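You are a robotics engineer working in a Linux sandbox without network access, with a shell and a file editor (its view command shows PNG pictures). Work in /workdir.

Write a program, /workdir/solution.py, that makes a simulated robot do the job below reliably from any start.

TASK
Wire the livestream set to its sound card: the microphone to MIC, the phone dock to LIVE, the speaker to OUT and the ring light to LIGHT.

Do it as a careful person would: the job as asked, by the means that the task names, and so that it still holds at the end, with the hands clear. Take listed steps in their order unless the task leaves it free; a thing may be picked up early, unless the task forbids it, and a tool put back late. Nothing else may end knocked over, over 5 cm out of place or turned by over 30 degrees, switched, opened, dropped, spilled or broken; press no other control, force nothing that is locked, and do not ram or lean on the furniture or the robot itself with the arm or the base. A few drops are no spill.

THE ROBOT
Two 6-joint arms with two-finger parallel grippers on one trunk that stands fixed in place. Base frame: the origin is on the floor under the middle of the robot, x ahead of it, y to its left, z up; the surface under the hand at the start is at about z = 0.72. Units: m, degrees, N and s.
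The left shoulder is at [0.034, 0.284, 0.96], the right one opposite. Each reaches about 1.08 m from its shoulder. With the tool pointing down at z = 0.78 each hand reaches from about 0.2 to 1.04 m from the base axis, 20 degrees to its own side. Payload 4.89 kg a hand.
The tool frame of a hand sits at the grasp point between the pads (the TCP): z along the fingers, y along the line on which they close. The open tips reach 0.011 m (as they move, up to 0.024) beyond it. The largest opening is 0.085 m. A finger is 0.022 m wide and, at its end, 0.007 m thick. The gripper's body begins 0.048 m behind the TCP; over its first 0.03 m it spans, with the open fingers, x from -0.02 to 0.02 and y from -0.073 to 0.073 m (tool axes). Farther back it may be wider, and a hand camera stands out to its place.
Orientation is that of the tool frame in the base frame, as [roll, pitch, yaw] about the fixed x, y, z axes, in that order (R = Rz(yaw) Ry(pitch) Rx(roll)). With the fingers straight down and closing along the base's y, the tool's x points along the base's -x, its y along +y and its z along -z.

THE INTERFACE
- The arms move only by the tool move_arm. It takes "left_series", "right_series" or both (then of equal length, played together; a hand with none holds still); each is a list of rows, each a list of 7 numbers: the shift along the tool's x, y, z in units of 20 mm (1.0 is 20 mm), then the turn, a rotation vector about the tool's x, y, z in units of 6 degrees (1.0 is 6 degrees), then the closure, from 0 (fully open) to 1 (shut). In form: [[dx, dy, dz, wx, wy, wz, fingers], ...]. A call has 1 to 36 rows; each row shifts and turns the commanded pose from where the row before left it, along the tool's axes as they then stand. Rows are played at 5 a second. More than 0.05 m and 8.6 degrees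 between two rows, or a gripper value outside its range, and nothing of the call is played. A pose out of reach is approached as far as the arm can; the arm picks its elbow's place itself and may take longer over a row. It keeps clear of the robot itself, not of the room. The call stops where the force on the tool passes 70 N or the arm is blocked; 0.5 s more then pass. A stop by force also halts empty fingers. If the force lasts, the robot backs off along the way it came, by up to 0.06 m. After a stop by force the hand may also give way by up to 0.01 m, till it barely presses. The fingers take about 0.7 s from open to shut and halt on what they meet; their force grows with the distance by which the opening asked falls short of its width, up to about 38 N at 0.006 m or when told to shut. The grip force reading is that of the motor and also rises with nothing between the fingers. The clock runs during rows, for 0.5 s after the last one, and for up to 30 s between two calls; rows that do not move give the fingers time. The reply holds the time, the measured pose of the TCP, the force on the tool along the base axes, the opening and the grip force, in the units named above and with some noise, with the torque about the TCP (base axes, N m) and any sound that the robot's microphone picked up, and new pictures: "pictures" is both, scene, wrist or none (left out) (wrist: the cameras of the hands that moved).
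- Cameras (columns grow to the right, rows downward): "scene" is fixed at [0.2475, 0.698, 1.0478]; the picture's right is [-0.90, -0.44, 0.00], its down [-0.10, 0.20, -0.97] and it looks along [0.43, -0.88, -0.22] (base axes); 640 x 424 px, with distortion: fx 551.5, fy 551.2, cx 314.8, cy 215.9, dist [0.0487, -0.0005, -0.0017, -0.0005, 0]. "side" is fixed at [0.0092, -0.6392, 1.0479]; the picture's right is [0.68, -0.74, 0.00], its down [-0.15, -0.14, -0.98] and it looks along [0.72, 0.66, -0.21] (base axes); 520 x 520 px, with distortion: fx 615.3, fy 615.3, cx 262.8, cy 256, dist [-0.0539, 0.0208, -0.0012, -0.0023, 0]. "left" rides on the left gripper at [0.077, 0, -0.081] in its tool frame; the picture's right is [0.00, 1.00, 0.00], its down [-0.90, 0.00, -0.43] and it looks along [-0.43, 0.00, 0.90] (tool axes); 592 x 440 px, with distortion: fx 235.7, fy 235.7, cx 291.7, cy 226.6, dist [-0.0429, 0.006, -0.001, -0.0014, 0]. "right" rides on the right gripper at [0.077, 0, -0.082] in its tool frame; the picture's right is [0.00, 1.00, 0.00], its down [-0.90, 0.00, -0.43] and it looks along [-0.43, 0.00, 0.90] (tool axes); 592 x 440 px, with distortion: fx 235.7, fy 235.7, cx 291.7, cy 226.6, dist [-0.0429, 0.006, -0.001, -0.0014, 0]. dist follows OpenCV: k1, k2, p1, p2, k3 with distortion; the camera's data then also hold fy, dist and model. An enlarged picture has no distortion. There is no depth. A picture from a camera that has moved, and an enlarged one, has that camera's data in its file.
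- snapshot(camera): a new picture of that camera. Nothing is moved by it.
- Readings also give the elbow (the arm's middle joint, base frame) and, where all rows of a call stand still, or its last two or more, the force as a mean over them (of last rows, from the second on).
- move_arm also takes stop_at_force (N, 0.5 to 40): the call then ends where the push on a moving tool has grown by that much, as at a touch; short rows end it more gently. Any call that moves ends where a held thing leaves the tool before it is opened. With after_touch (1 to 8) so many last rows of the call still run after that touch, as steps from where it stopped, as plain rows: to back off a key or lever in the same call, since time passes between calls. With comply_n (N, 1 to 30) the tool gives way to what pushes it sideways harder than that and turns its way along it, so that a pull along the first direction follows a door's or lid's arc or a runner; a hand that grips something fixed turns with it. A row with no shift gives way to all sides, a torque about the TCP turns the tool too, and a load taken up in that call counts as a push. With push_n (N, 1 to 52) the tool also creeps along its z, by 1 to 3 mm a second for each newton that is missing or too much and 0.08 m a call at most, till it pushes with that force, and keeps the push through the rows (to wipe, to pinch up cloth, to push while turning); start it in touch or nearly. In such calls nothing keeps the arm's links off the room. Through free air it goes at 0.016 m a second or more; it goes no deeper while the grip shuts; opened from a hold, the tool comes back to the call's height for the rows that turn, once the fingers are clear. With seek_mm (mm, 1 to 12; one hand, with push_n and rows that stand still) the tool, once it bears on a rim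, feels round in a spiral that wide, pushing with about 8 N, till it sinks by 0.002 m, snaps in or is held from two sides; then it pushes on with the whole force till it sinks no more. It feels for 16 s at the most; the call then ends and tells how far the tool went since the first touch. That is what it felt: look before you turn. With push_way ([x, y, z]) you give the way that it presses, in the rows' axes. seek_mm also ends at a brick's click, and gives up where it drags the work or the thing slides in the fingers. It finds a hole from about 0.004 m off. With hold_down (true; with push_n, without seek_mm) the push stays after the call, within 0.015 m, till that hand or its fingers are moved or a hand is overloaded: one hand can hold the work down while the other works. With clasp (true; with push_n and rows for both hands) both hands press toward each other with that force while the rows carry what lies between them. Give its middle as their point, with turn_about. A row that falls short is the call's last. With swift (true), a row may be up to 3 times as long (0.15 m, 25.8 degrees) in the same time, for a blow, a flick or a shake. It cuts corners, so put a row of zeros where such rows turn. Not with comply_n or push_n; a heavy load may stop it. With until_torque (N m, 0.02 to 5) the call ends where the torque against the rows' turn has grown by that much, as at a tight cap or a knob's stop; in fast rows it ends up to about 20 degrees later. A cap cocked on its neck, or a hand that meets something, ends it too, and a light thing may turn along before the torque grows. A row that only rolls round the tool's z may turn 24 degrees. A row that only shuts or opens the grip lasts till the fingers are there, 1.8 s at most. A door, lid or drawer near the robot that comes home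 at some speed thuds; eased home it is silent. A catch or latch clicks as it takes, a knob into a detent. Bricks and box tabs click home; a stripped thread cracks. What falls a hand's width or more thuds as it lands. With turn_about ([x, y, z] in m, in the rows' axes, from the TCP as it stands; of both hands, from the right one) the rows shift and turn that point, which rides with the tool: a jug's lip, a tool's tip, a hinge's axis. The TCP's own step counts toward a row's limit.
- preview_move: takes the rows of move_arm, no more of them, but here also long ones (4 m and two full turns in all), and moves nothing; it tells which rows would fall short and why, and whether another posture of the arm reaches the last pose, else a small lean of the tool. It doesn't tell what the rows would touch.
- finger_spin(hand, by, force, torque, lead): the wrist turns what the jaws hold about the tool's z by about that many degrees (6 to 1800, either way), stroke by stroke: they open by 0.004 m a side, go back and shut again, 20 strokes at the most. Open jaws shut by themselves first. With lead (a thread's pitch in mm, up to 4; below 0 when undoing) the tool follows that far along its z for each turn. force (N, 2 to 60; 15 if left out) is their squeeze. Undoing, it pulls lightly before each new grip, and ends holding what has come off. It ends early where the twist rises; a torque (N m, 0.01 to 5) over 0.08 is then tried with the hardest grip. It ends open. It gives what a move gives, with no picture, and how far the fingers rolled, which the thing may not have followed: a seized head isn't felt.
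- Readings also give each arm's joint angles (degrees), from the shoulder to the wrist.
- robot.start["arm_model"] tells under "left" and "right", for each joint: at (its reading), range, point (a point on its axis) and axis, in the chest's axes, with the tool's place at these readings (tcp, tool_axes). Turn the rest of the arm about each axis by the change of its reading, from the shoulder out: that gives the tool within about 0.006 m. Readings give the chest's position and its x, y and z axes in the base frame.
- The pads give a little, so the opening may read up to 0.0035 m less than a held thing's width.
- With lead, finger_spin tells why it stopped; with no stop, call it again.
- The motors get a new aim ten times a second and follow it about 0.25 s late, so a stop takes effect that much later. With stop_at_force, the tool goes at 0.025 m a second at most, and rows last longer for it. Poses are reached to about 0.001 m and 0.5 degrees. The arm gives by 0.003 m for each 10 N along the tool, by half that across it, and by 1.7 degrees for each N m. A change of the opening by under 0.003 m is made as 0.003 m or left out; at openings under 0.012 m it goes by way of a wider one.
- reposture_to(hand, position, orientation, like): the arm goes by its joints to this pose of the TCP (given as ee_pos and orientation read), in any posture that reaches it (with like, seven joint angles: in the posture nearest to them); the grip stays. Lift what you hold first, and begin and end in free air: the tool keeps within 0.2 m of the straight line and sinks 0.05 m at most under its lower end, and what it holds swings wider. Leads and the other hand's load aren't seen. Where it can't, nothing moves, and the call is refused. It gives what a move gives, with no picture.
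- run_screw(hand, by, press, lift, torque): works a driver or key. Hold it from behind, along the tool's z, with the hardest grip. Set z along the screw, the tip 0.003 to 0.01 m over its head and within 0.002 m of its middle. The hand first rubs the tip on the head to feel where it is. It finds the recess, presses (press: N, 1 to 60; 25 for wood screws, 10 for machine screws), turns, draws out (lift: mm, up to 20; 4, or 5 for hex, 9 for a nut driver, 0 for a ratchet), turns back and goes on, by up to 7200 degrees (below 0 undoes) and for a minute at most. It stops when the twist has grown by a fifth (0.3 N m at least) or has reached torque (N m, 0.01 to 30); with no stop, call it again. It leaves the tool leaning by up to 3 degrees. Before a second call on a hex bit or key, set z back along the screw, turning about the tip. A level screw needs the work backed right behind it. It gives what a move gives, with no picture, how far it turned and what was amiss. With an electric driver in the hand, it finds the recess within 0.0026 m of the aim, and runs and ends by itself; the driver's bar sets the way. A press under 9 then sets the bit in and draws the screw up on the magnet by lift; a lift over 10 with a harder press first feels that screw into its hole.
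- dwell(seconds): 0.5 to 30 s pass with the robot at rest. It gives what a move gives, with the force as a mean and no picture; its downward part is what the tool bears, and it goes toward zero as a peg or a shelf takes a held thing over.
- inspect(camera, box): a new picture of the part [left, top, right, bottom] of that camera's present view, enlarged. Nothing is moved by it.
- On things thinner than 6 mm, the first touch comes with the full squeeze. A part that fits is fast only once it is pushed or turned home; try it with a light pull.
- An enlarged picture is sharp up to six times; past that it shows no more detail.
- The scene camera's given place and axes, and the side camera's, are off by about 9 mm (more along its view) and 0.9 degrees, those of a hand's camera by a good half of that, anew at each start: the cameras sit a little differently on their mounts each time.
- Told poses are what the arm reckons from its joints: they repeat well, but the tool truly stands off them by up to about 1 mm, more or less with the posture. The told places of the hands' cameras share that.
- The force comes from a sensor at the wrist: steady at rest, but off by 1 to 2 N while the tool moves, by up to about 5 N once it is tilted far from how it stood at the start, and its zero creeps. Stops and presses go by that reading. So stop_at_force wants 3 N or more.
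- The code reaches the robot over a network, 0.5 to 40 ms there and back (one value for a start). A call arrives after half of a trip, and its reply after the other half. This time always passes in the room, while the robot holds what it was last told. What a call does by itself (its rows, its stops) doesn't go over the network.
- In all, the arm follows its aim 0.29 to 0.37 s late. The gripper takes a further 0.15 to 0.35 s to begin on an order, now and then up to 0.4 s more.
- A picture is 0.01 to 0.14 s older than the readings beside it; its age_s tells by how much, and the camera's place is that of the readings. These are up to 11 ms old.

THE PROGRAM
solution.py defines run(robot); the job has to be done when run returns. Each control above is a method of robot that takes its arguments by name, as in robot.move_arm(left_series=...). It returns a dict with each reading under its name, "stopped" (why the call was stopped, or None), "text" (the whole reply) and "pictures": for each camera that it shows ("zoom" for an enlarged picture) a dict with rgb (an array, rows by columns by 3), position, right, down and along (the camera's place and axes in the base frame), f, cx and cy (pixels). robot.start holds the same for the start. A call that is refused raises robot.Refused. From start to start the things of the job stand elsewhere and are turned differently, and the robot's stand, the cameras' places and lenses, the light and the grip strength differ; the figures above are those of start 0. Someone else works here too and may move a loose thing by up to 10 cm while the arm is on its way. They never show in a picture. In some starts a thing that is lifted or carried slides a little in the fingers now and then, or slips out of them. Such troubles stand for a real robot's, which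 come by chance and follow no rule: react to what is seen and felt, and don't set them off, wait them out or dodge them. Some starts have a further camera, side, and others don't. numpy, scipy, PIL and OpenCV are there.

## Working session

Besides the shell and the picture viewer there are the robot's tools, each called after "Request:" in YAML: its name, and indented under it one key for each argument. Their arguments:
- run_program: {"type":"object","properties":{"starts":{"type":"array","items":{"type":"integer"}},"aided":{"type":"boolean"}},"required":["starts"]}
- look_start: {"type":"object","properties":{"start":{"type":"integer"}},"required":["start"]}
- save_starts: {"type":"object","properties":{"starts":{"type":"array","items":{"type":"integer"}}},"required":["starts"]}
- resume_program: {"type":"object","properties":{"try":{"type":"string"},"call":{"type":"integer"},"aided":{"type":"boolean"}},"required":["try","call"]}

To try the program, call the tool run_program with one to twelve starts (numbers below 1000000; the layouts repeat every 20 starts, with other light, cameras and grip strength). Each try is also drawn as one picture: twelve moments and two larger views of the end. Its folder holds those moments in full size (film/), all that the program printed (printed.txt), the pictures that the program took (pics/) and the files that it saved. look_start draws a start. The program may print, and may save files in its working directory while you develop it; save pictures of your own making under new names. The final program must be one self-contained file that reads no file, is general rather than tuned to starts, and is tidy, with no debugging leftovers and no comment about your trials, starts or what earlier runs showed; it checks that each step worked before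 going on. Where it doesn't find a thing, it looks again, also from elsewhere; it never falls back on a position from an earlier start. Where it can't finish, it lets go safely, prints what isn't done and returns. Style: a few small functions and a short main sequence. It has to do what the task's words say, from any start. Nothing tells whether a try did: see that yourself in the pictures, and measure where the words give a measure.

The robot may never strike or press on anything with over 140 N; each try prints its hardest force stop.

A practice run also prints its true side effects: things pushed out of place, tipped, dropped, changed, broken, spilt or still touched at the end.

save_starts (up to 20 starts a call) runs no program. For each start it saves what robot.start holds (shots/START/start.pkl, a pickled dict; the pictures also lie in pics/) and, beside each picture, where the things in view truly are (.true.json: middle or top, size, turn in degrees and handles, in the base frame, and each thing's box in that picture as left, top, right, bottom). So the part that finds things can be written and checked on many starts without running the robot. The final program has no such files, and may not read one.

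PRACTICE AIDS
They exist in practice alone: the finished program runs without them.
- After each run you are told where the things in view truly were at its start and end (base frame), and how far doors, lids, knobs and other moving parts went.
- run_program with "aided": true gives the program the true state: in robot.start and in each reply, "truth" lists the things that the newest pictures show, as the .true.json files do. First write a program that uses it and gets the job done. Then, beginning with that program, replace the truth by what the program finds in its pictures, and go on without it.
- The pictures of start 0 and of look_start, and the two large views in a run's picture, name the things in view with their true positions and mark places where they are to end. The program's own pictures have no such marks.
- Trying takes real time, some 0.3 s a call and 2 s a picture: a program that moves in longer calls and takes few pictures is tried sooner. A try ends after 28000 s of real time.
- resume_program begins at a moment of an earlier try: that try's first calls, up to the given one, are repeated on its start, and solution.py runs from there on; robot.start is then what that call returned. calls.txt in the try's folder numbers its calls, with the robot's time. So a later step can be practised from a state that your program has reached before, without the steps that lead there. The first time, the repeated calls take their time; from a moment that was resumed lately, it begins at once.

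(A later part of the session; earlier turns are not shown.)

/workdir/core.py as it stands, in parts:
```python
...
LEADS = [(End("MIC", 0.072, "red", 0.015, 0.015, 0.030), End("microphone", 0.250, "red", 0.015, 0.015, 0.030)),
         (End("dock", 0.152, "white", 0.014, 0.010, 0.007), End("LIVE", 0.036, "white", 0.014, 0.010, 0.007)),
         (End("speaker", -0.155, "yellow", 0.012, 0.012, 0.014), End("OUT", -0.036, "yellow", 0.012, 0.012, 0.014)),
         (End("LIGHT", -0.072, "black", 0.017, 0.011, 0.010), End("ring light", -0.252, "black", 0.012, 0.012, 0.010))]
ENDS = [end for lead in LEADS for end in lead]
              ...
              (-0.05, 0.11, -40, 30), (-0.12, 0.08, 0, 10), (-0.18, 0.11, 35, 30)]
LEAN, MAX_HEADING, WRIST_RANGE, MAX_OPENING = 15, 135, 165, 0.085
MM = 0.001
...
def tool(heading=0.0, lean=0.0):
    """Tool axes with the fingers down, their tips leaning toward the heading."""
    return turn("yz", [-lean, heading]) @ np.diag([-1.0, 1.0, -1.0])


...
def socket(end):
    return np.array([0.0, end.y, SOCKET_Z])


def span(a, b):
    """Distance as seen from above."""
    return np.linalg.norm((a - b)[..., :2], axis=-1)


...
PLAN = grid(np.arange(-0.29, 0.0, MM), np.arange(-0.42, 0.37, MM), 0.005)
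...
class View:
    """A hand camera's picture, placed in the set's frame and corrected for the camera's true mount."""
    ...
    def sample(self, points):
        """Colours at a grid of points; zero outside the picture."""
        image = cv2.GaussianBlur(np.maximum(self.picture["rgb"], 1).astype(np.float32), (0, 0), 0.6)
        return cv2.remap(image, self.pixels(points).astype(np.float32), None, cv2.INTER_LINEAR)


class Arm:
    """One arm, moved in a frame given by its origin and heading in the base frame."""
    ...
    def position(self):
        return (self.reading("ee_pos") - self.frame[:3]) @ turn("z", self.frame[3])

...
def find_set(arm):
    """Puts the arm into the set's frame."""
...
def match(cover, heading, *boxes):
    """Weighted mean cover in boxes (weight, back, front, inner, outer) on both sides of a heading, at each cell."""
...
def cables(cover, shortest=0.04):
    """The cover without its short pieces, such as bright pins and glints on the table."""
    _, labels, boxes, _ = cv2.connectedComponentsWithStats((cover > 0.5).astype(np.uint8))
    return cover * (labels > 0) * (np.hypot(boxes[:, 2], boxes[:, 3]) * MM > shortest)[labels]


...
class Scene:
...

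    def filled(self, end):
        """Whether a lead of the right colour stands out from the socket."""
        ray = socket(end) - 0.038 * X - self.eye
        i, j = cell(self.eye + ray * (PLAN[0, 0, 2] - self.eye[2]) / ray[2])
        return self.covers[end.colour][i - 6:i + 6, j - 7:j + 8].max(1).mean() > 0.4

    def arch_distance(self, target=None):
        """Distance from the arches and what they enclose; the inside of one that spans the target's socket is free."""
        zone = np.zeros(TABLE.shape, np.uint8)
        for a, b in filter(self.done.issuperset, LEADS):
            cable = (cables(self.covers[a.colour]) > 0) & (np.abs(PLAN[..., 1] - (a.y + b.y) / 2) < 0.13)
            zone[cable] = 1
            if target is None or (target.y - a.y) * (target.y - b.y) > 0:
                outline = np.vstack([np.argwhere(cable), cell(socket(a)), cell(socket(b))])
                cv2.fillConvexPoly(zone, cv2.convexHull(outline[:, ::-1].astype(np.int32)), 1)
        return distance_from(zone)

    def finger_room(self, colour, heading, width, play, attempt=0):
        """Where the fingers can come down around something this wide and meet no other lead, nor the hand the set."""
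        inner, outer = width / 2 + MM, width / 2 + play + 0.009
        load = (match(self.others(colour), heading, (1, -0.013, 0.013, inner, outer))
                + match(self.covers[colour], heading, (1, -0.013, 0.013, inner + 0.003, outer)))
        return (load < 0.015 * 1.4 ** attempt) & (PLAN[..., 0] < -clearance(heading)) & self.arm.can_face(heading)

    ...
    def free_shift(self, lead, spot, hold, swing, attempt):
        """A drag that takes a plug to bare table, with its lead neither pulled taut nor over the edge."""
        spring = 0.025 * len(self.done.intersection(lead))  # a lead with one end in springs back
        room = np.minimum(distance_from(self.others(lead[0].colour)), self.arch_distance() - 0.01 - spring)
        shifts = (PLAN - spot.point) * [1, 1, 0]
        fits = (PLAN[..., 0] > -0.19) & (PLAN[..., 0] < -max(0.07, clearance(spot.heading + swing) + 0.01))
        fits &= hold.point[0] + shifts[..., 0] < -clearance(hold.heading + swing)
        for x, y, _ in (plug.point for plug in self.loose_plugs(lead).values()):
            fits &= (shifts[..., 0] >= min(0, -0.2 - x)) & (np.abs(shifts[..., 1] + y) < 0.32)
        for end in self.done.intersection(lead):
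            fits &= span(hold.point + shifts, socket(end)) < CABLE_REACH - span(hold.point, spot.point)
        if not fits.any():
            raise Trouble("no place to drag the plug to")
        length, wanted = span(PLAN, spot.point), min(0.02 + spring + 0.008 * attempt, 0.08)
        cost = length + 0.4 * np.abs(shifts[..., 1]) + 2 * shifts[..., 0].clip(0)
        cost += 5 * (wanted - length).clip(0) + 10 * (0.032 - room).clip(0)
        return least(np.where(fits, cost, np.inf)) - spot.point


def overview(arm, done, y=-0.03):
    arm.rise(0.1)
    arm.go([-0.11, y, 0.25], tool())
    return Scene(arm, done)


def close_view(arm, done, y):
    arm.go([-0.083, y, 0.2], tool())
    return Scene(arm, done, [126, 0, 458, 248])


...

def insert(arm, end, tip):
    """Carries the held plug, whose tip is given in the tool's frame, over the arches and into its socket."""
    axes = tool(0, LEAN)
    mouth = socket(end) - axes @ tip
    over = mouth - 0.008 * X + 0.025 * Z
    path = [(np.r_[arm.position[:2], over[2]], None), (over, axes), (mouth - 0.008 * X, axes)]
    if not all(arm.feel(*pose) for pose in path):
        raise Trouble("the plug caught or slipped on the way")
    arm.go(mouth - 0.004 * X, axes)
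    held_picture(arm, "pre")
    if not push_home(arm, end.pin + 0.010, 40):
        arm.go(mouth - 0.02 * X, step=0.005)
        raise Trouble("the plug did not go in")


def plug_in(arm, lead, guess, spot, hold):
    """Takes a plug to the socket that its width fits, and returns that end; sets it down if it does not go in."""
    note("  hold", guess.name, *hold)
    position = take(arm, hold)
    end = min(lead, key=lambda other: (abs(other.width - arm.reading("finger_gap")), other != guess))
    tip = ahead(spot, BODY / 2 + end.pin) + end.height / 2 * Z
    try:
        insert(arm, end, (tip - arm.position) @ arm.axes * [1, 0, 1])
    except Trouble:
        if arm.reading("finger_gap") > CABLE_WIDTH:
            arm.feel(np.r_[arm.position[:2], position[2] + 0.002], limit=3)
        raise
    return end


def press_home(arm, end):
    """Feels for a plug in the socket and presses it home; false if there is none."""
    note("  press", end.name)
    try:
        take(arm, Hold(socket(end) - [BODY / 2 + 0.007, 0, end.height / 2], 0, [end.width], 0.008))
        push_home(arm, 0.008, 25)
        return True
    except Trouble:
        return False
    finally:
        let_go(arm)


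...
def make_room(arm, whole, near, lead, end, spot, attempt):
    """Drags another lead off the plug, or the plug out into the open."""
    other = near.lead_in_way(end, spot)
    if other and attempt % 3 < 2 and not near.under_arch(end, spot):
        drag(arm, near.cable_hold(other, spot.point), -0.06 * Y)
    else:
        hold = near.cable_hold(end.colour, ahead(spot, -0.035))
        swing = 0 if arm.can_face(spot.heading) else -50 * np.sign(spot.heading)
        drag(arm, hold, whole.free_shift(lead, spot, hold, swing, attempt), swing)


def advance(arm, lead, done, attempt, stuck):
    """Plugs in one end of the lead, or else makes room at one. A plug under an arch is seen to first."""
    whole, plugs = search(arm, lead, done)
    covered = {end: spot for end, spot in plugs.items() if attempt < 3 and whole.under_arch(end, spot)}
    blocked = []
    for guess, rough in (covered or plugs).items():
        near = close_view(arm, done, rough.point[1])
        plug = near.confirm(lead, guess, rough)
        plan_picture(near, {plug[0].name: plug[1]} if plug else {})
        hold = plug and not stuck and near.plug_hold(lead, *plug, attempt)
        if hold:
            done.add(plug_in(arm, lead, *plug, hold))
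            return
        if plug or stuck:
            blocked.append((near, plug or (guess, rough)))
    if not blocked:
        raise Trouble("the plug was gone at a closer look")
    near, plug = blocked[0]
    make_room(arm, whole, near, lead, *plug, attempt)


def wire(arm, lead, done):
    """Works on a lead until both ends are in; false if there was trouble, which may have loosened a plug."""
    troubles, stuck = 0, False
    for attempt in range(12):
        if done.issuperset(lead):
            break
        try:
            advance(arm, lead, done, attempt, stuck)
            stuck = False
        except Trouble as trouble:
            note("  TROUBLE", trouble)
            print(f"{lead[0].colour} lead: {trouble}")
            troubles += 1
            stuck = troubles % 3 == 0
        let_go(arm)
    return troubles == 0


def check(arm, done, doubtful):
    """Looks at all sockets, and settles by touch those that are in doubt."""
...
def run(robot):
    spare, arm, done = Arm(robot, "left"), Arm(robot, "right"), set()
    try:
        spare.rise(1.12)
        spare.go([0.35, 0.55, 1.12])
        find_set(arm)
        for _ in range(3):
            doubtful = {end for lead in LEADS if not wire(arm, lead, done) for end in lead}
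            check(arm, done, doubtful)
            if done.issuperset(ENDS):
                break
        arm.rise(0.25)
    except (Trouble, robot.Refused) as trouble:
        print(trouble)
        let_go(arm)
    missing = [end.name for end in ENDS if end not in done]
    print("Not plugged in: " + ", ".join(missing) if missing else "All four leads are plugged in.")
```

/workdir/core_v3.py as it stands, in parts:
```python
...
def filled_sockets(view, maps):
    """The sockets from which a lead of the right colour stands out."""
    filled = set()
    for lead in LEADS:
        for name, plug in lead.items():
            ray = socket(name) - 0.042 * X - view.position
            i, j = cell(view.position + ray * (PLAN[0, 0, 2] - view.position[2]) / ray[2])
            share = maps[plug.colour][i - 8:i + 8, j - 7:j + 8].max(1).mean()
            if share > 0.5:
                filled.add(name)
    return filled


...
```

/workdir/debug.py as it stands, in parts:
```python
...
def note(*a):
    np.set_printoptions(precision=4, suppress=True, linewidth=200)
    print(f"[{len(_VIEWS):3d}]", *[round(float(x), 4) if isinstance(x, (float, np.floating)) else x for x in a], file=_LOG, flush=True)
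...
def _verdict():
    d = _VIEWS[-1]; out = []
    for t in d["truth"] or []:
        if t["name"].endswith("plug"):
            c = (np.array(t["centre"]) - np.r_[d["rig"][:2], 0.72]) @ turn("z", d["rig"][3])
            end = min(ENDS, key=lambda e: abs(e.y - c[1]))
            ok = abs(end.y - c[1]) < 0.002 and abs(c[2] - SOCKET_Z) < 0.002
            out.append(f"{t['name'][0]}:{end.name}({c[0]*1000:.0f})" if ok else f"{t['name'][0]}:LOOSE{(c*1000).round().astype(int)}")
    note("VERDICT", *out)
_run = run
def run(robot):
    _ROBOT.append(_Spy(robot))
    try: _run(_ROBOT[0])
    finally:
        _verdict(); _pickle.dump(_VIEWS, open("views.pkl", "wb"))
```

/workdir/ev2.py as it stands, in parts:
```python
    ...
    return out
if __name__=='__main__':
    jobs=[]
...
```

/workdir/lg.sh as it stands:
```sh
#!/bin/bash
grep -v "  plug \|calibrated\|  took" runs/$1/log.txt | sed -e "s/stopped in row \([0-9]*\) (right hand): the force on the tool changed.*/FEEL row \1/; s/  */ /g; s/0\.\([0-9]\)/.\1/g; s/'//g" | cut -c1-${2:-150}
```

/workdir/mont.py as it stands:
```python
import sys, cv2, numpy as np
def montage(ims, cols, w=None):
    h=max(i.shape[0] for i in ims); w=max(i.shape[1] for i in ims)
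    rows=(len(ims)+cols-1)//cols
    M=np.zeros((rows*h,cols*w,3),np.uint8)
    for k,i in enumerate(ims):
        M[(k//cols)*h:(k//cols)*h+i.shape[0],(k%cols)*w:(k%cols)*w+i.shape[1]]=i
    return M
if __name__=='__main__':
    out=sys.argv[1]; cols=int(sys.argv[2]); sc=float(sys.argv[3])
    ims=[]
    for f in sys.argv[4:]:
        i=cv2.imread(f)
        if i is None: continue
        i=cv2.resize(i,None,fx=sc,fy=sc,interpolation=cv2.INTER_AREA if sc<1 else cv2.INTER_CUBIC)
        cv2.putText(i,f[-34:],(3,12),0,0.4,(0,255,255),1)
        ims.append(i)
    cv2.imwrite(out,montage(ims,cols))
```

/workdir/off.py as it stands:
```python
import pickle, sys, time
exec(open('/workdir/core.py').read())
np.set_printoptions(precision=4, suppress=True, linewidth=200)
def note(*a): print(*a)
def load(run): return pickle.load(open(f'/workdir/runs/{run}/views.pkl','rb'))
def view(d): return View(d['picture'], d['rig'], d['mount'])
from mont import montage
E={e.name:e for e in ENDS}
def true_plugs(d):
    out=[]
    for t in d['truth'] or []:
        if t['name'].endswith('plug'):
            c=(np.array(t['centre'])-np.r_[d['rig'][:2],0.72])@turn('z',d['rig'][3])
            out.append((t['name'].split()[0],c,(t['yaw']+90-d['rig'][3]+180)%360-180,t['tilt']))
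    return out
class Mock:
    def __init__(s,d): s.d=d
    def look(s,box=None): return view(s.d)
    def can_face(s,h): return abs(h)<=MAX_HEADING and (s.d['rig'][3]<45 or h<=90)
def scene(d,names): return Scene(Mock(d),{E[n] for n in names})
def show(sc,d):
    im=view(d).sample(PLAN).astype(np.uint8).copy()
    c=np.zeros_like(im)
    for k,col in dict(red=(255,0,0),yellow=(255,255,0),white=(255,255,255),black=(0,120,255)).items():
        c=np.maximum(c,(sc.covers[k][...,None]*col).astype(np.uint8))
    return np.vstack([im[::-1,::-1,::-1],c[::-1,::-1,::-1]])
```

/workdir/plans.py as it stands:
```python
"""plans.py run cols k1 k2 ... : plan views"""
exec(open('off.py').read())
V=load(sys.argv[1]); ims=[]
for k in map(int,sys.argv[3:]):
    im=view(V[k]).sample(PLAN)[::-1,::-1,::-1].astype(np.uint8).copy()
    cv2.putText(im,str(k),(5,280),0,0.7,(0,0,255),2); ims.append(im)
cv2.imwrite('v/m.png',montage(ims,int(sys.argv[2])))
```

View /workdir/runs/020_start7606/film.png

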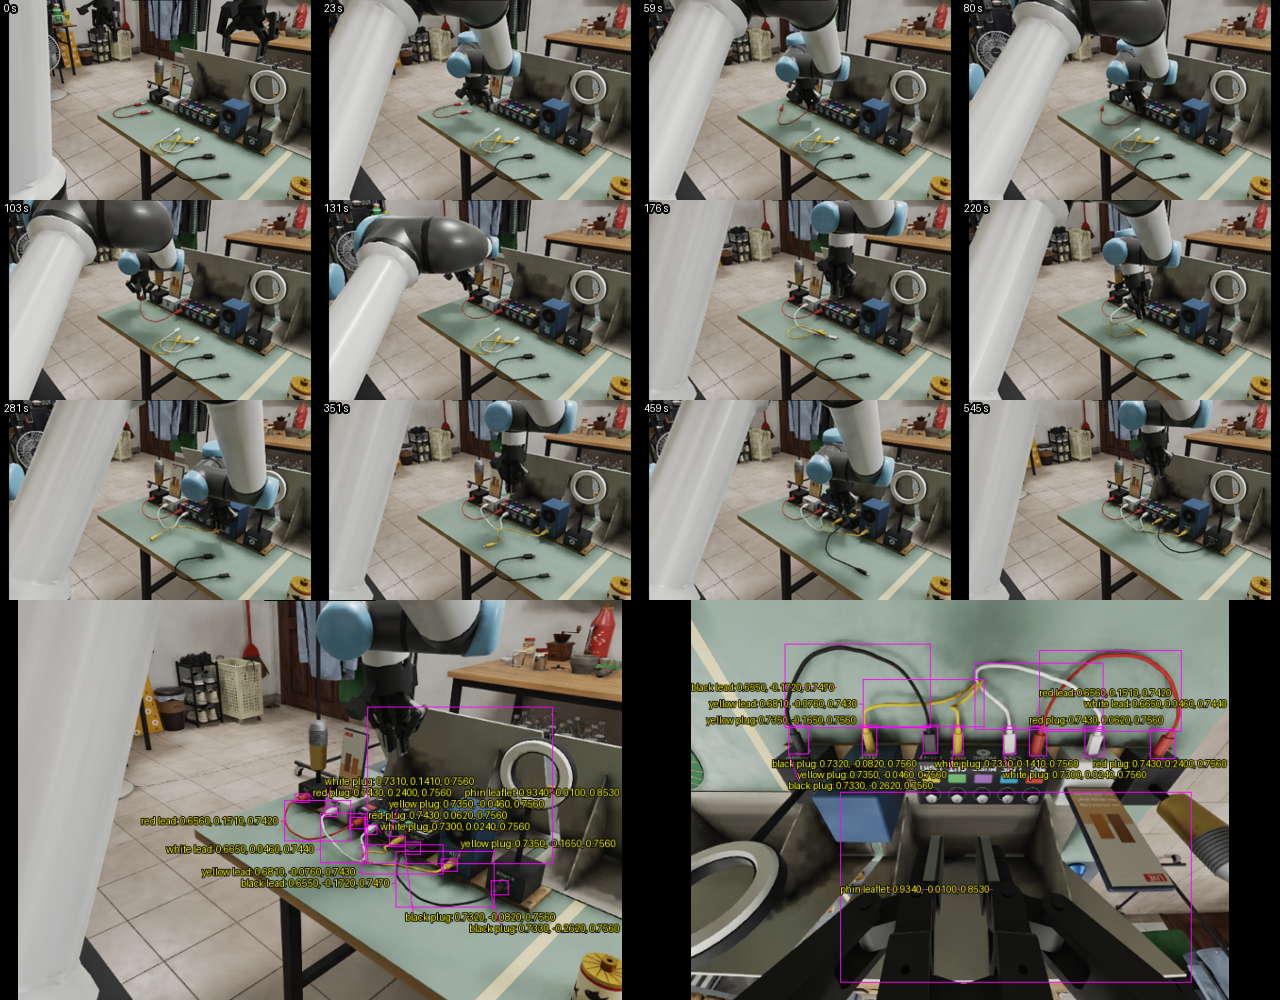

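```bash
cd /workdir && cat runs/020_start7606/pics/010_right.json; echo; cat body.py; tail -12 runs/020_start7606/calls.txt | cut -c1-200; cat > t7.py <<'EOF'
exec(open('off.py').read())
import json
from PIL import Image
def pic(run,name):
    j=json.load(open(f'runs/{run}/pics/{name}.json'))
    p={k:(np.array(v) if isinstance(v,list) else v) for k,v in j.items()}
    p['rgb']=np.array(Image.open(f'runs/{run}/pics/{name}.png').convert('RGB'))
    return p
class A:
    def __init__(s,pics): s.pics=list(pics); s.frame=np.zeros(4); s.mount=np.zeros(6)
    def go(s,*a,**k): pass
    def rise(s,*a): pass
    def look(s): return View(s.pics.pop(0),s.frame,s.mount)
if __name__=='__main__':
    import glob,os
    run=sys.argv[1]
    names=sorted(os.path.basename(f)[:-4] for f in glob.glob(f'runs/{run}/pics/*_right.png'))[1:13]
    a=A(pic(run,n) for n in names); find_set(a); print(repr(a.frame.round(5).tolist()),repr(a.mount.round(5).tolist()))
EOF
python3 t7.py 020_start7606
```

```text
{"position": [0.5776, -0.0072, 1.0134], "right": [0.0039, 1.0, 0.0039], "down": [0.9619, -0.0048, 0.2732], "along": [0.2732, 0.0027, -0.9619], "f": 235.7, "cx": 291.7, "cy": 226.6, "fy": 235.7, "dist": [-0.0429, 0.006, -0.001, -0.0014, 0], "model": "radial", "age_s": 0.099}

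def run(robot):
    arm = Arm(robot, "right")
    find_set(arm)
    overview(arm, set(ENDS)); close_view(arm, set(ENDS), 0.06)
    for end in ENDS[:4]:
        print(end.name, press_home(arm, end))
    overview(arm, set(ENDS)); close_view(arm, set(ENDS), 0.06)
    robot.dwell(seconds=20)
    overview(arm, set(ENDS))
364 531.7 s move_arm
365 532.5 s move_arm
366 533.4 s move_arm
367 534.3 s move_arm
368 535.1 s move_arm
369 536.0 s move_arm
370 536.9 s move_arm
371 537.7 s move_arm
372 538.6 s move_arm
373 540.5 s move_arm
374 543.1 s move_arm
375 544.8 s move_arm
calibrated 20 20 [ 0.7407 -0.0097  0.7192 -0.1751] [-0.0011 -0.0012 -0.0004 -0.1127 -0.0288 -0.1915]
calibrated 34 34 [ 0.7418 -0.0088  0.7201  0.0394] [-0.0008 -0.0015  0.     -0.3043  0.0108 -0.2987]
[0.74183, -0.00882, 0.72008, 0.03937] [-0.00082, -0.00154, 0.0, -0.30431, 0.01082, -0.29871]
```

```bash
cd /workdir && cat > body.py <<'EOF'

def run(robot):
    arm = Arm(robot, "right")
    arm.frame = np.array([0.74183, -0.00882, 0.72008, 0.03937]); arm.mount = np.array([-0.00082, -0.00154, 0.0, -0.30431, 0.01082, -0.29871])
    overview(arm, set(ENDS)); close_view(arm, set(ENDS), 0.06)
    for end in ENDS[2:6]:
        print(end.name, press_home(arm, end))
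    overview(arm, set(ENDS)); close_view(arm, set(ENDS), 0.06)
    robot.dwell(seconds=20)
    overview(arm, set(ENDS))
EOF
cat core.py body.py debug.py > solution.py
```

```text
(no output)
```

Request:
resume_program:
  try: "runs/020_start7606"
  call: 375
  aided: true

```text
start 7606: the program ran to its end; ended at 658 s after 77 calls; force stops 0; side effects: none; picture: runs/022_start7606/film.png
truly, at the start (base frame, m): red lead middle [0.586, 0.27, 0.723]; red plug middle [0.695, 0.278, 0.727], turned -111.0 degrees; red plug middle [0.662, 0.192, 0.727], turned -111.0 degrees; white lead middle [0.567, -0.056, 0.724]; white plug middle [0.652, -0.005, 0.725], turned -87.0 degrees; white plug middle [0.657, -0.097, 0.725], turned -88.0 degrees; yellow lead middle [0.545, -0.05, 0.726]; yellow plug middle [0.615, -0.045, 0.726], turned 112.0 degrees; yellow plug middle [0.619, -0.104, 0.732], turned 36.0 degrees; black lead middle [0.513, -0.186, 0.723]; black plug middle [0.607, -0.19, 0.725], turned -126.0 degrees; black plug middle [0.568, -0.277, 0.726], turned -124.0 degrees; shadow drum middle [0.62, -0.455, 0.759], turned -90.0 degrees
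truly, at the end (base frame, m): red lead middle [0.656, 0.151, 0.742]; red plug middle [0.743, 0.24, 0.756], turned -90.0 degrees; red plug middle [0.743, 0.062, 0.756], turned -90.0 degrees; white lead middle [0.668, 0.05, 0.744]; white plug middle [0.731, 0.142, 0.756], turned -89.0 degrees; white plug middle [0.731, 0.026, 0.756], turned -90.0 degrees; yellow lead middle [0.681, -0.075, 0.742]; yellow plug middle [0.735, -0.046, 0.756], turned 90.0 degrees; yellow plug middle [0.735, -0.165, 0.756], turned 89.0 degrees; black lead middle [0.655, -0.172, 0.747]; black plug middle [0.732, -0.082, 0.756], turned -89.0 degrees; black plug middle [0.733, -0.262, 0.756], turned -91.0 degrees; phin leaflet middle [0.934, -0.01, 0.853], turned 90.0 degrees
dock True
LIVE True
speaker True
OUT True
```

```bash
cd /workdir && cat runs/022_start7606/log.txt; python3 - <<'EOF'
exec(open('off.py').read())
V=load('022_start7606')
ims=[cv2.resize(V[k]['picture']['rgb'][...,::-1],(592,440)) for k in (1,3)]
cv2.imwrite('v/m.png',montage(ims,2))
EOF
```

```text
[  2]   press dock
[  2]   took 0.014 [-0.0001  0.0001 -0.0003] [-1.5021 -3.099  -0.1   ]
[  2]   push FAIL peak 28 -2:7 -1:14 -1:19 -1:28
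[  2]   press LIVE
[  2]   took 0.014 [ 0.0001 -0.0002 -0.0002] [-1.0032 -4.6993  0.6   ]
[  2]   push FAIL peak 31 -2:6 -2:14 -0:19 -0:24 -0:31
[  2]   press speaker
[  2]   took 0.0119 [0.0001 0.0002 0.0006] [-0.5003 -0.3997  0.5   ]
[  2]   push FAIL peak 29 -2:9 -2:16 -1:23 -1:29
[  2]   press OUT
[  2]   took 0.0119 [-0.0004 -0.0002  0.0001] [-0.3996  0.6003  0.1   ]
[  2]   push FAIL peak 29 -2:9 -2:17 -2:21 -1:29
[  5] VERDICT r:microphone(1) r:MIC(1) w:dock(-11) w:LIVE(-11) y:OUT(-7) y:speaker(-7) b:LIGHT(-10) b:ring light(-9)
```

View /workdir/v/m.png

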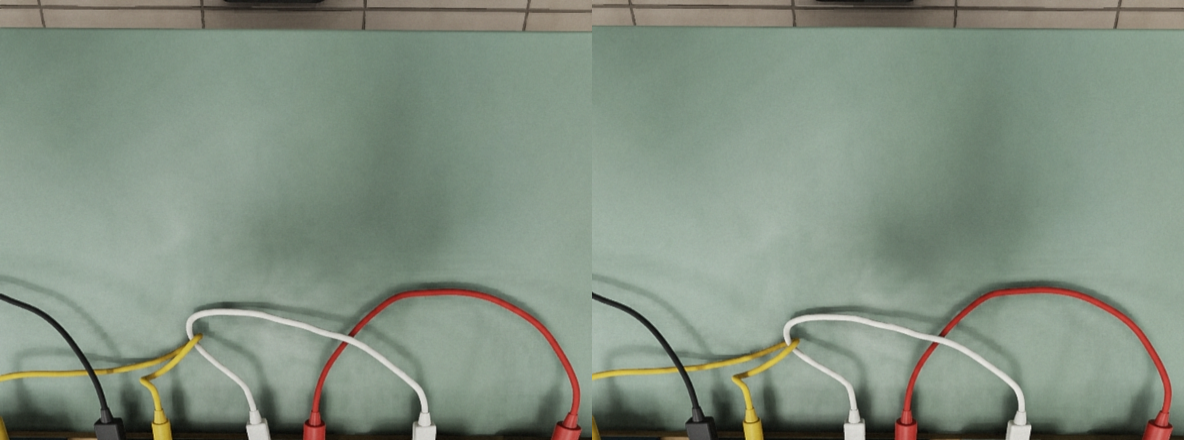

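```bash
cd /workdir && python3 plans.py 016_start46 2 17 20 23 24 27 30 32 35
```

```text
(no output)
```

View /workdir/v/m.png

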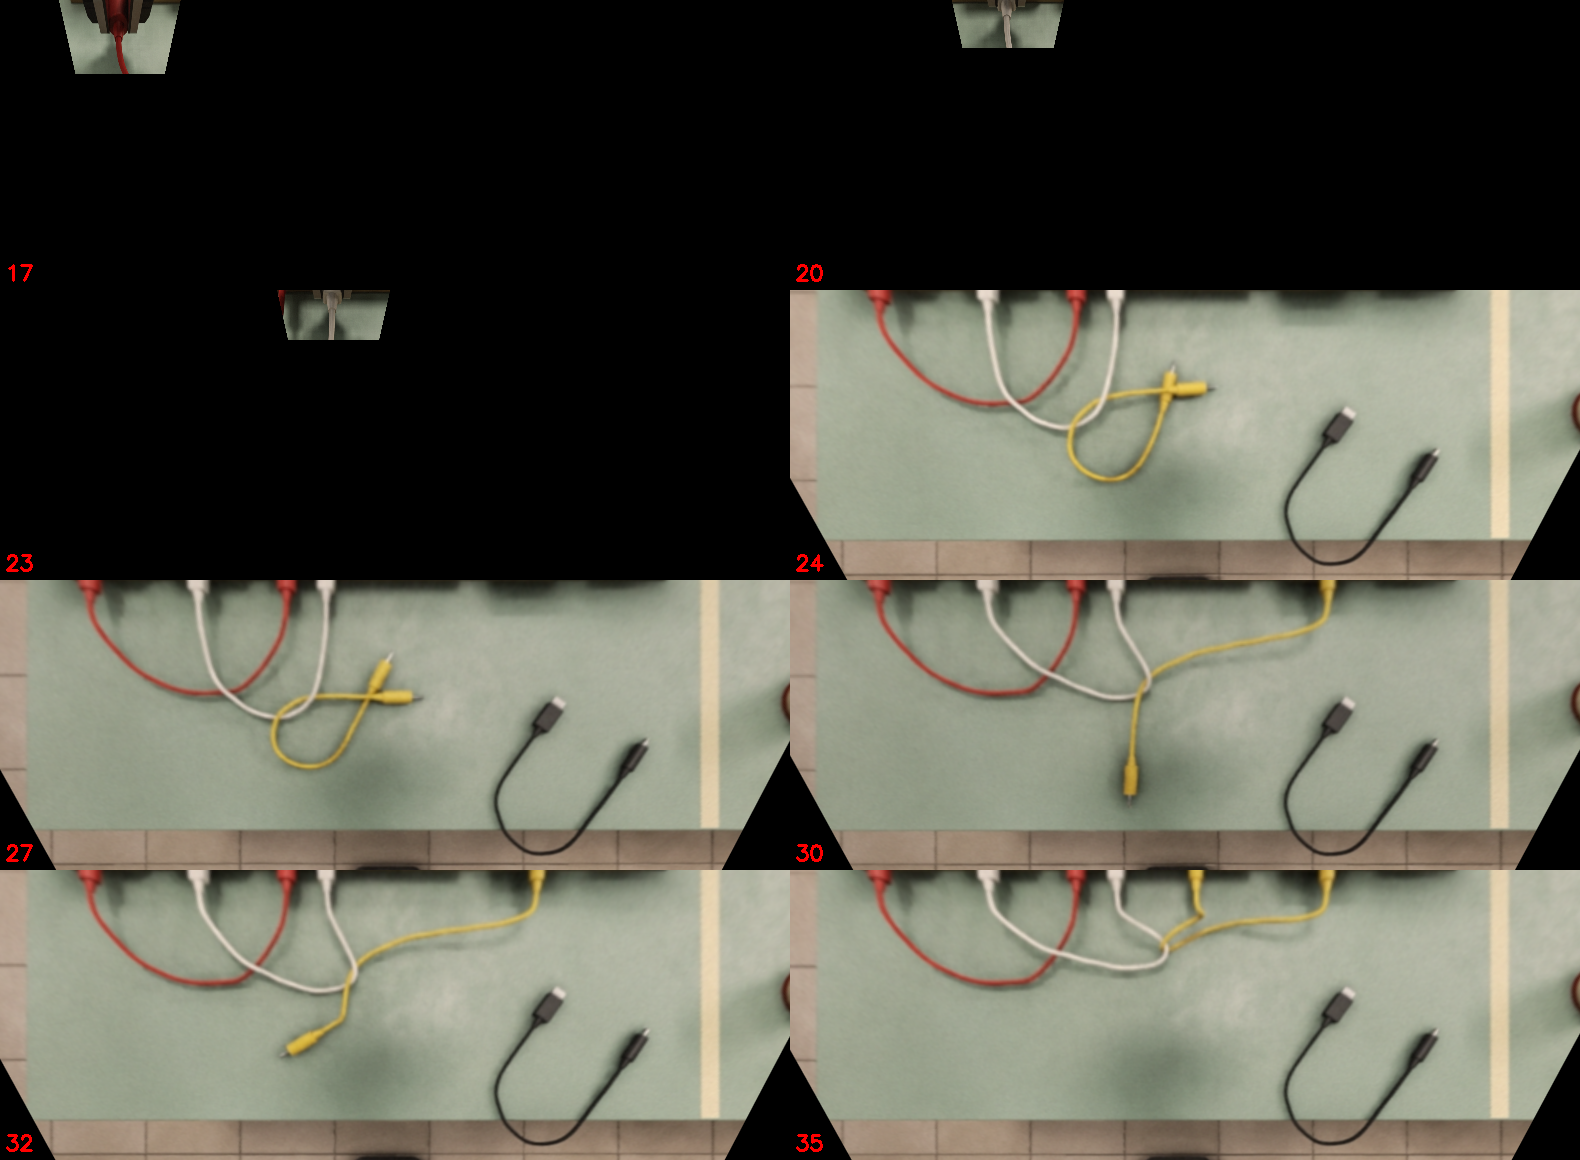

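```bash
cd /workdir && python3 - <<'EOF'
exec(open('off.py').read())
import glob,re,os
runs={}
for d in sorted(glob.glob('runs/01[4-7]_start*')):
    if os.path.exists(d+'/views.pkl'): runs[int(d.split('start')[1])%20]=d[5:]
ims=[]
for k in sorted(runs):
    V=load(runs[k]); i=next(i for i,v in enumerate(V) if v['tag']=='close')-1
    im=view(V[i]).sample(PLAN)[::-1,::-1,::-1].astype(np.uint8).copy()
    im=cv2.resize(im,None,fx=.62,fy=.62,interpolation=cv2.INTER_AREA)
    cv2.putText(im,str(k),(5,170),0,0.7,(0,0,255),2); ims.append(im)
print(runs)
cv2.imwrite('v/m.png',montage(ims,3))
EOF
```

```text
{5: '014_start25', 6: '016_start46', 9: '014_start29', 11: '015_start31', 13: '015_start33', 15: '014_start35', 1: '015_start21', 8: '016_start48', 18: '015_start38', 2: '017_start42', 3: '016_start23', 4: '016_start24', 19: '016_start39', 0: '017_start20', 7: '017_start27', 10: '017_start30', 12: '017_start32', 14: '017_start34', 16: '017_start36', 17: '017_start37'}
```

View /workdir/v/m.png

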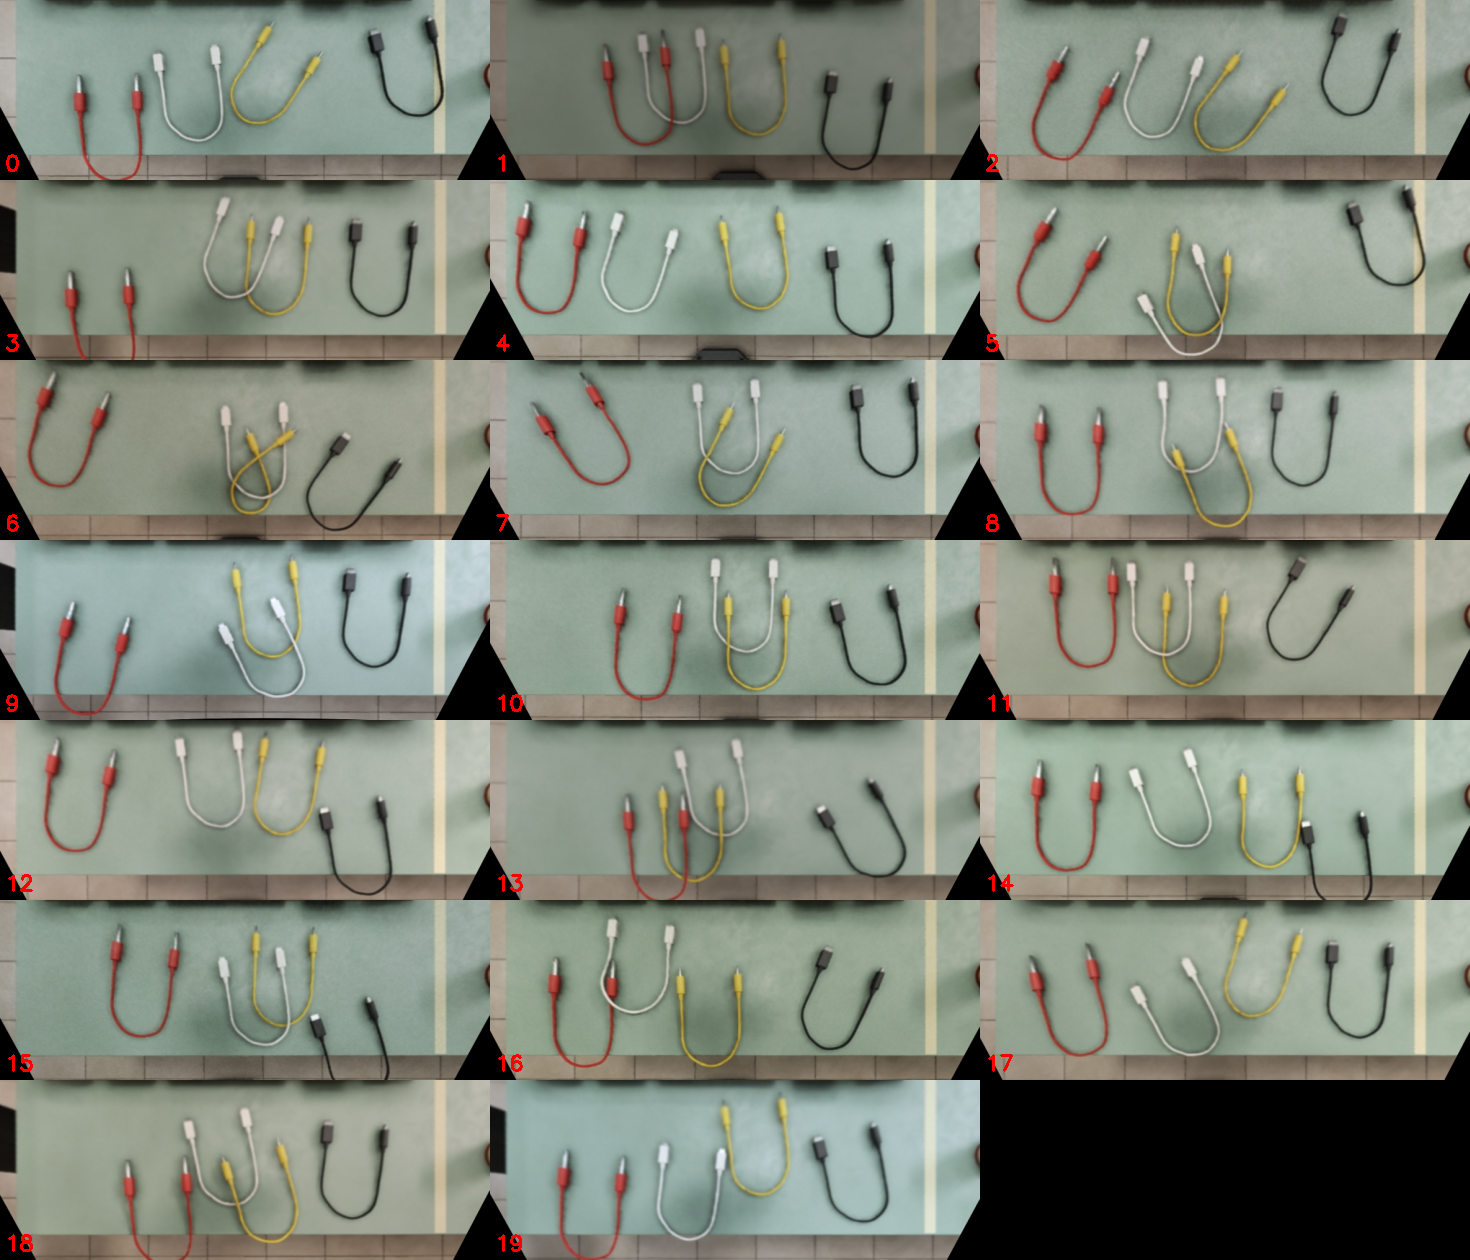

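```bash
cd /workdir && cat > t8.py <<'EOF'
exec(open('off.py').read())
import glob,re,os
for d in sorted(glob.glob('runs/01[4-7]_start*'), key=lambda d:int(d.split('start')[1])%20):
    if not os.path.exists(d+'/views.pkl'): continue
    V=load(d[5:]); done=[]; out=[]; last=None
    for l in open(d+'/log.txt'):
        m=re.match(r'\[ *(\d+)\]\s+hold (ring light|\w+)',l)
        if m:
            k=int(m.group(1))-1; last=m.group(2)
            while V[k]['tag']!='': k-=1
            lead=next(L for L in LEADS if E[last] in L)
            if not any(e.name in done for e in lead) and lead[0].colour!='red':
                sc=scene(V[k],done); cable=cables(sc.covers[lead[0].colour])>0
                out.append(f"{lead[0].colour}@{k}:{min(int((cable&(sc.arch_distance(e)==0)).sum()) for e in lead)}")
        if 'SNAP' in l and last: done.append(last); last=None
    print(int(d.split('start')[1])%20,d[5:],*out)
EOF
python3 t8.py
```

```text
0 017_start20 white@20:0 yellow@26:0 black@32:0 black@34:0 black@36:0 black@41:0 black@43:0 black@45:0 black@50:0 black@52:0 black@54:0 black@60:0
1 015_start21 white@18:0 yellow@24:0 black@30:0
2 016_start22 white@20:0 yellow@26:0 black@32:0
2 017_start42 white@20:0 yellow@26:0 black@32:0
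3 016_start23 white@19:0 yellow@25:0 black@31:0
4 016_start24 white@18:0 yellow@24:0 black@30:0
5 014_start25 white@20:0 yellow@28:420 black@38:0
6 015_start26 white@18:0 yellow@48:116 black@58:0
6 016_start46 white@18:0 yellow@27:106 black@35:0
6 014_start26 white@20:0 yellow@52:0 black@60:0
7 017_start27 white@18:0 yellow@28:0 black@34:0
8 015_start28 white@18:0 yellow@43:0 black@49:0
8 016_start48 white@20:0 yellow@28:0 black@34:0
9 014_start29 white@21:0 yellow@35:0 black@45:0
10 017_start30 white@18:0 yellow@26:0 black@32:0
11 015_start31 white@18:0 yellow@24:420 black@36:0
11 014_start31 white@20:0 yellow@91:0 black@99:0
12 017_start32 white@20:0 yellow@26:0 black@32:0
13 014_start33 white@22:0 yellow@32:0 black@40:113
13 015_start33 white@23:0 yellow@34:0 black@42:0
14 017_start34 white@20:0 yellow@26:0 black@32:0
15 014_start35 white@20:0 yellow@30:0 black@38:0
16 017_start36 white@21:0 yellow@34:0 black@42:0
17 017_start37 white@18:0 yellow@24:0 black@30:0
18 015_start38 white@20:0 yellow@26:0 black@34:0
19 016_start39 white@19:0 yellow@25:0 black@36:0
```

```bash
cd /workdir && python3 - <<'EOF'
s=open('core.py').read()
def rep(a,b):
    global s
    assert s.count(a)==1,a
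    s=s.replace(a,b)
i=s.index("    def filled(self, end):"); j=s.index("    def arch_distance(")
s=s[:i]+s[j:]
rep('''    def finger_room(self''','''    def threaded(self, lead):
        """Whether a lead with both ends loose runs through an arch that it need not cross."""
        cable = cables(self.covers[lead[0].colour])
        return self.done.isdisjoint(lead) and all(cable[self.arch_distance(end) == 0].sum() > 30 for end in lead)

    def finger_room(self''')
rep('''length, wanted = span(PLAN, spot.point), min(0.02 + spring + 0.008 * attempt, 0.08)''',
    '''length, wanted = span(PLAN, spot.point), 0 if swing else min(0.02 + spring + 0.008 * attempt, 0.08)''')
rep('''-50 * np.sign(spot.heading)''','''-np.sign(spot.heading) * max(50, abs(spot.heading) - 95)''')
rep('''def insert(arm, end, tip):
    """Carries the held plug, whose tip is given in the tool's frame, over the arches and into its socket."""
''','''def insert(arm, end, tip, threaded):
    """Carries the held plug, whose tip is given in the tool's frame, over the arches and into its socket.

    A threaded lead is first drawn out of the arches, so that it does not end linked with them.
    """
''')
rep('''    path = [(np.r_[arm.position[:2], over[2]], None), (over, axes), (mouth - 0.008 * X, axes)]
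''','''    detour = [(FAR_END, tool(-60, LEAN))] if threaded else []
    path = [(np.r_[arm.position[:2], over[2]], None), *detour, (over, axes), (mouth - 0.008 * X, axes)]
''')
rep('''def plug_in(arm, lead, guess, spot, hold):''','''def plug_in(arm, lead, guess, spot, hold, threaded):''')
rep('''note("  hold", guess.name, *hold)''','''note("  hold", guess.name, *hold, "THREADED" * int(threaded))''')
rep('''arm.axes * [1, 0, 1])''','''arm.axes * [1, 0, 1], threaded)''')
rep('''plug_in(arm, lead, *plug, hold))''','''plug_in(arm, lead, *plug, hold, whole.threaded(lead)))''')
rep('''LEAN, MAX_HEADING,''','''FAR_END = np.array([-0.15, -0.31, 0.06])
LEAN, MAX_HEADING,''')
rep('''    """Works on a lead until both ends are in; false if there was trouble, which may have loosened a plug."""''',
    '''    """Works on a lead until both its ends are in."""''')
i=s.index("    return troubles == 0\n"); j=s.index("def run(robot):")
s=s[:i]+"\n\n"+s[j:]
rep('''            doubtful = {end for lead in LEADS if not wire(arm, lead, done) for end in lead}
            check(arm, done, doubtful)
''','''            for lead in LEADS:
                wire(arm, lead, done)
            done = {end for end in ENDS if press_home(arm, end)}
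''')
rep('''    except Trouble:
        return False
    finally:''','''    except Trouble as trouble:
        note("  NO PLUG", trouble)
        return False
    finally:''')
rep('''        note("  NO PLUG", trouble)
        return False''','''        print(f"{end.name} socket: {trouble}")
        return False''')
rep('''    """Feels for a plug in the socket and presses it home; false if there is none."""
    note("  press", end.name)
''','''    """Feels for a plug in the socket and presses it home, as leads tug at each other; false if there is none."""
    note("  press", end.name)
    arm.rise(0.08)
''')
open('core.py','w').write(s)
d=open('debug.py').read()
d=d.replace('''    d = _VIEWS[-1]; out = []''','''    d = _VIEWS[-1]; out = []''')
d=d.replace('''    try: _run(_ROBOT[0])
''','''    try:
        _run(_ROBOT[0])
        a = Arm(_ROBOT[0], "right"); a.reply = _ROBOT[0].last; a.frame, a.mount = _VIEWS[-1]["rig"], _VIEWS[-1]["mount"]
        overview(a, set())
''')
d=d.replace('''f"{t['name'][0]}:{end.name}({c[0]*1000:.0f})"''','''f"{t['name'][0]}:{end.name}({c[0]*1000:.0f},{(t['yaw']-d['rig'][3])%180-90:.0f})"''')
open('debug.py','w').write(d)
EOF
sed -i 's/grep -v "  plug /grep -v "  press \\|  plug /' lg.sh; diff core_v5.py core.py; cat core.py debug.py > solution.py; python3 -c "import solution"
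```

```text
31a32
> FAR_END = np.array([-0.15, -0.31, 0.06])
350,355d350
<     def filled(self, end):
<         """Whether a lead of the right colour stands out from the socket."""
<         ray = socket(end) - 0.038 * X - self.eye
<         i, j = cell(self.eye + ray * (PLAN[0, 0, 2] - self.eye[2]) / ray[2])
<         return self.covers[end.colour][i - 6:i + 6, j - 7:j + 8].max(1).mean() > 0.4
< 
361d355
<             hull = cv2.convexHull(np.vstack([np.argwhere(cable), cell(socket(a)), cell(socket(b))])[:, ::-1].astype(np.int32))
364c358,359
<                 cv2.fillConvexPoly(zone, hull, 1)
---
>                 outline = np.vstack([np.argwhere(cable), cell(socket(a)), cell(socket(b))])
>                 cv2.fillConvexPoly(zone, cv2.convexHull(outline[:, ::-1].astype(np.int32)), 1)
366a362,366
>     def threaded(self, lead):
>         """Whether a lead with both ends loose runs through an arch that it need not cross."""
>         cable = cables(self.covers[lead[0].colour])
>         return self.done.isdisjoint(lead) and all(cable[self.arch_distance(end) == 0].sum() > 30 for end in lead)
> 
421c421
<         length, wanted = span(PLAN, spot.point), min(0.02 + spring + 0.008 * attempt, 0.08)
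---
>         length, wanted = span(PLAN, spot.point), 0 if swing else min(0.02 + spring + 0.008 * attempt, 0.08)
467a468
>     """Opens the fingers a little and draws them back."""
501,502c502,506
< def insert(arm, end, tip):
<     """Carries the held plug, whose tip is given in the tool's frame, over the arches and into its socket."""
---
> def insert(arm, end, tip, threaded):
>     """Carries the held plug, whose tip is given in the tool's frame, over the arches and into its socket.
> 
>     A threaded lead is first drawn out of the arches, so that it does not end linked with them.
>     """
506c510,511
<     path = [(np.r_[arm.position[:2], over[2]], None), (over, axes), (mouth - 0.008 * X, axes)]
---
>     detour = [(FAR_END, tool(-60, LEAN))] if threaded else []
>     path = [(np.r_[arm.position[:2], over[2]], None), *detour, (over, axes), (mouth - 0.008 * X, axes)]
516c521
< def plug_in(arm, lead, guess, spot, hold):
---
> def plug_in(arm, lead, guess, spot, hold, threaded):
518c523
<     note("  hold", guess.name, *hold)
---
>     note("  hold", guess.name, *hold, "THREADED" * int(threaded))
523c528
<         insert(arm, end, (tip - arm.position) @ arm.axes * [1, 0, 1])
---
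>         insert(arm, end, (tip - arm.position) @ arm.axes * [1, 0, 1], threaded)
532c537
<     """Feels for a plug in the socket and presses it home; false if there is none."""
---
>     """Feels for a plug in the socket and presses it home, as leads tug at each other; false if there is none."""
533a539
>     arm.rise(0.08)
538c544,545
<     except Trouble:
---
>     except Trouble as trouble:
>         print(f"{end.name} socket: {trouble}")
545a553,563
> def make_room(arm, whole, near, lead, end, spot, attempt):
>     """Drags another lead off the plug, or the plug out into the open."""
>     other = near.lead_in_way(end, spot)
>     if other and attempt % 3 < 2 and not near.under_arch(end, spot):
>         drag(arm, near.cable_hold(other, spot.point), -0.06 * Y)
>     else:
>         hold = near.cable_hold(end.colour, ahead(spot, -0.035))
>         swing = 0 if arm.can_face(spot.heading) else -np.sign(spot.heading) * max(50, abs(spot.heading) - 95)
>         drag(arm, hold, whole.free_shift(lead, spot, hold, swing, attempt), swing)
> 
> 
547c565
<     """Plugs in one end of the lead, or else makes room for the fingers at one."""
---
>     """Plugs in one end of the lead, or else makes room at one. A plug under an arch is seen to first."""
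554,563c572,578
<         if plug:
<             end, spot = plug
<             plan_picture(near, {end.name: spot})
<             hold = near.plug_hold(lead, end, spot, attempt)
<             if hold and not stuck:
<                 done.add(plug_in(arm, lead, end, spot, hold))
<                 return
<             blocked.append((near, end, spot))
<         elif stuck:
<             blocked.append((near, guess, rough))
---
>         plan_picture(near, {plug[0].name: plug[1]} if plug else {})
>         hold = plug and not stuck and near.plug_hold(lead, *plug, attempt)
>         if hold:
>             done.add(plug_in(arm, lead, *plug, hold, whole.threaded(lead)))
>             return
>         if plug or stuck:
>             blocked.append((near, plug or (guess, rough)))
566,573c581,582
<     near, end, spot = blocked[0]
<     other = near.lead_in_way(end, spot)
<     if other and not covered and attempt % 3 < 2:
<         drag(arm, near.cable_hold(other, spot.point), -0.06 * Y)
<     else:
<         hold = near.cable_hold(end.colour, ahead(spot, -0.035))
<         swing = 0 if arm.can_face(spot.heading) else -50 * np.sign(spot.heading)
<         drag(arm, hold, whole.free_shift(lead, spot, hold, swing, attempt), swing)
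---
>     near, plug = blocked[0]
>     make_room(arm, whole, near, lead, *plug, attempt)
577c586
<     """Works on a lead until both ends are in; false if there was trouble, which may have loosened one."""
---
>     """Works on a lead until both its ends are in."""
591,601d599
<     return troubles == 0
< 
< 
< def check(arm, done, doubtful):
<     """Looks at all sockets, and settles by touch those that are in doubt."""
<     scene = overview(arm, done)
<     for end in ENDS:
<         if (end in done) != scene.filled(end) or end in done & doubtful:
<             done.discard(end)
<             if press_home(arm, end):
<                 done.add(end)
611,612c609,613
<             if len(done) < len(ENDS):
<                 check(arm, done, {end for lead in LEADS if not wire(arm, lead, done) for end in lead})
---
>             for lead in LEADS:
>                 wire(arm, lead, done)
>             done = {end for end in ENDS if press_home(arm, end)}
>             if done.issuperset(ENDS):
>                 break
```

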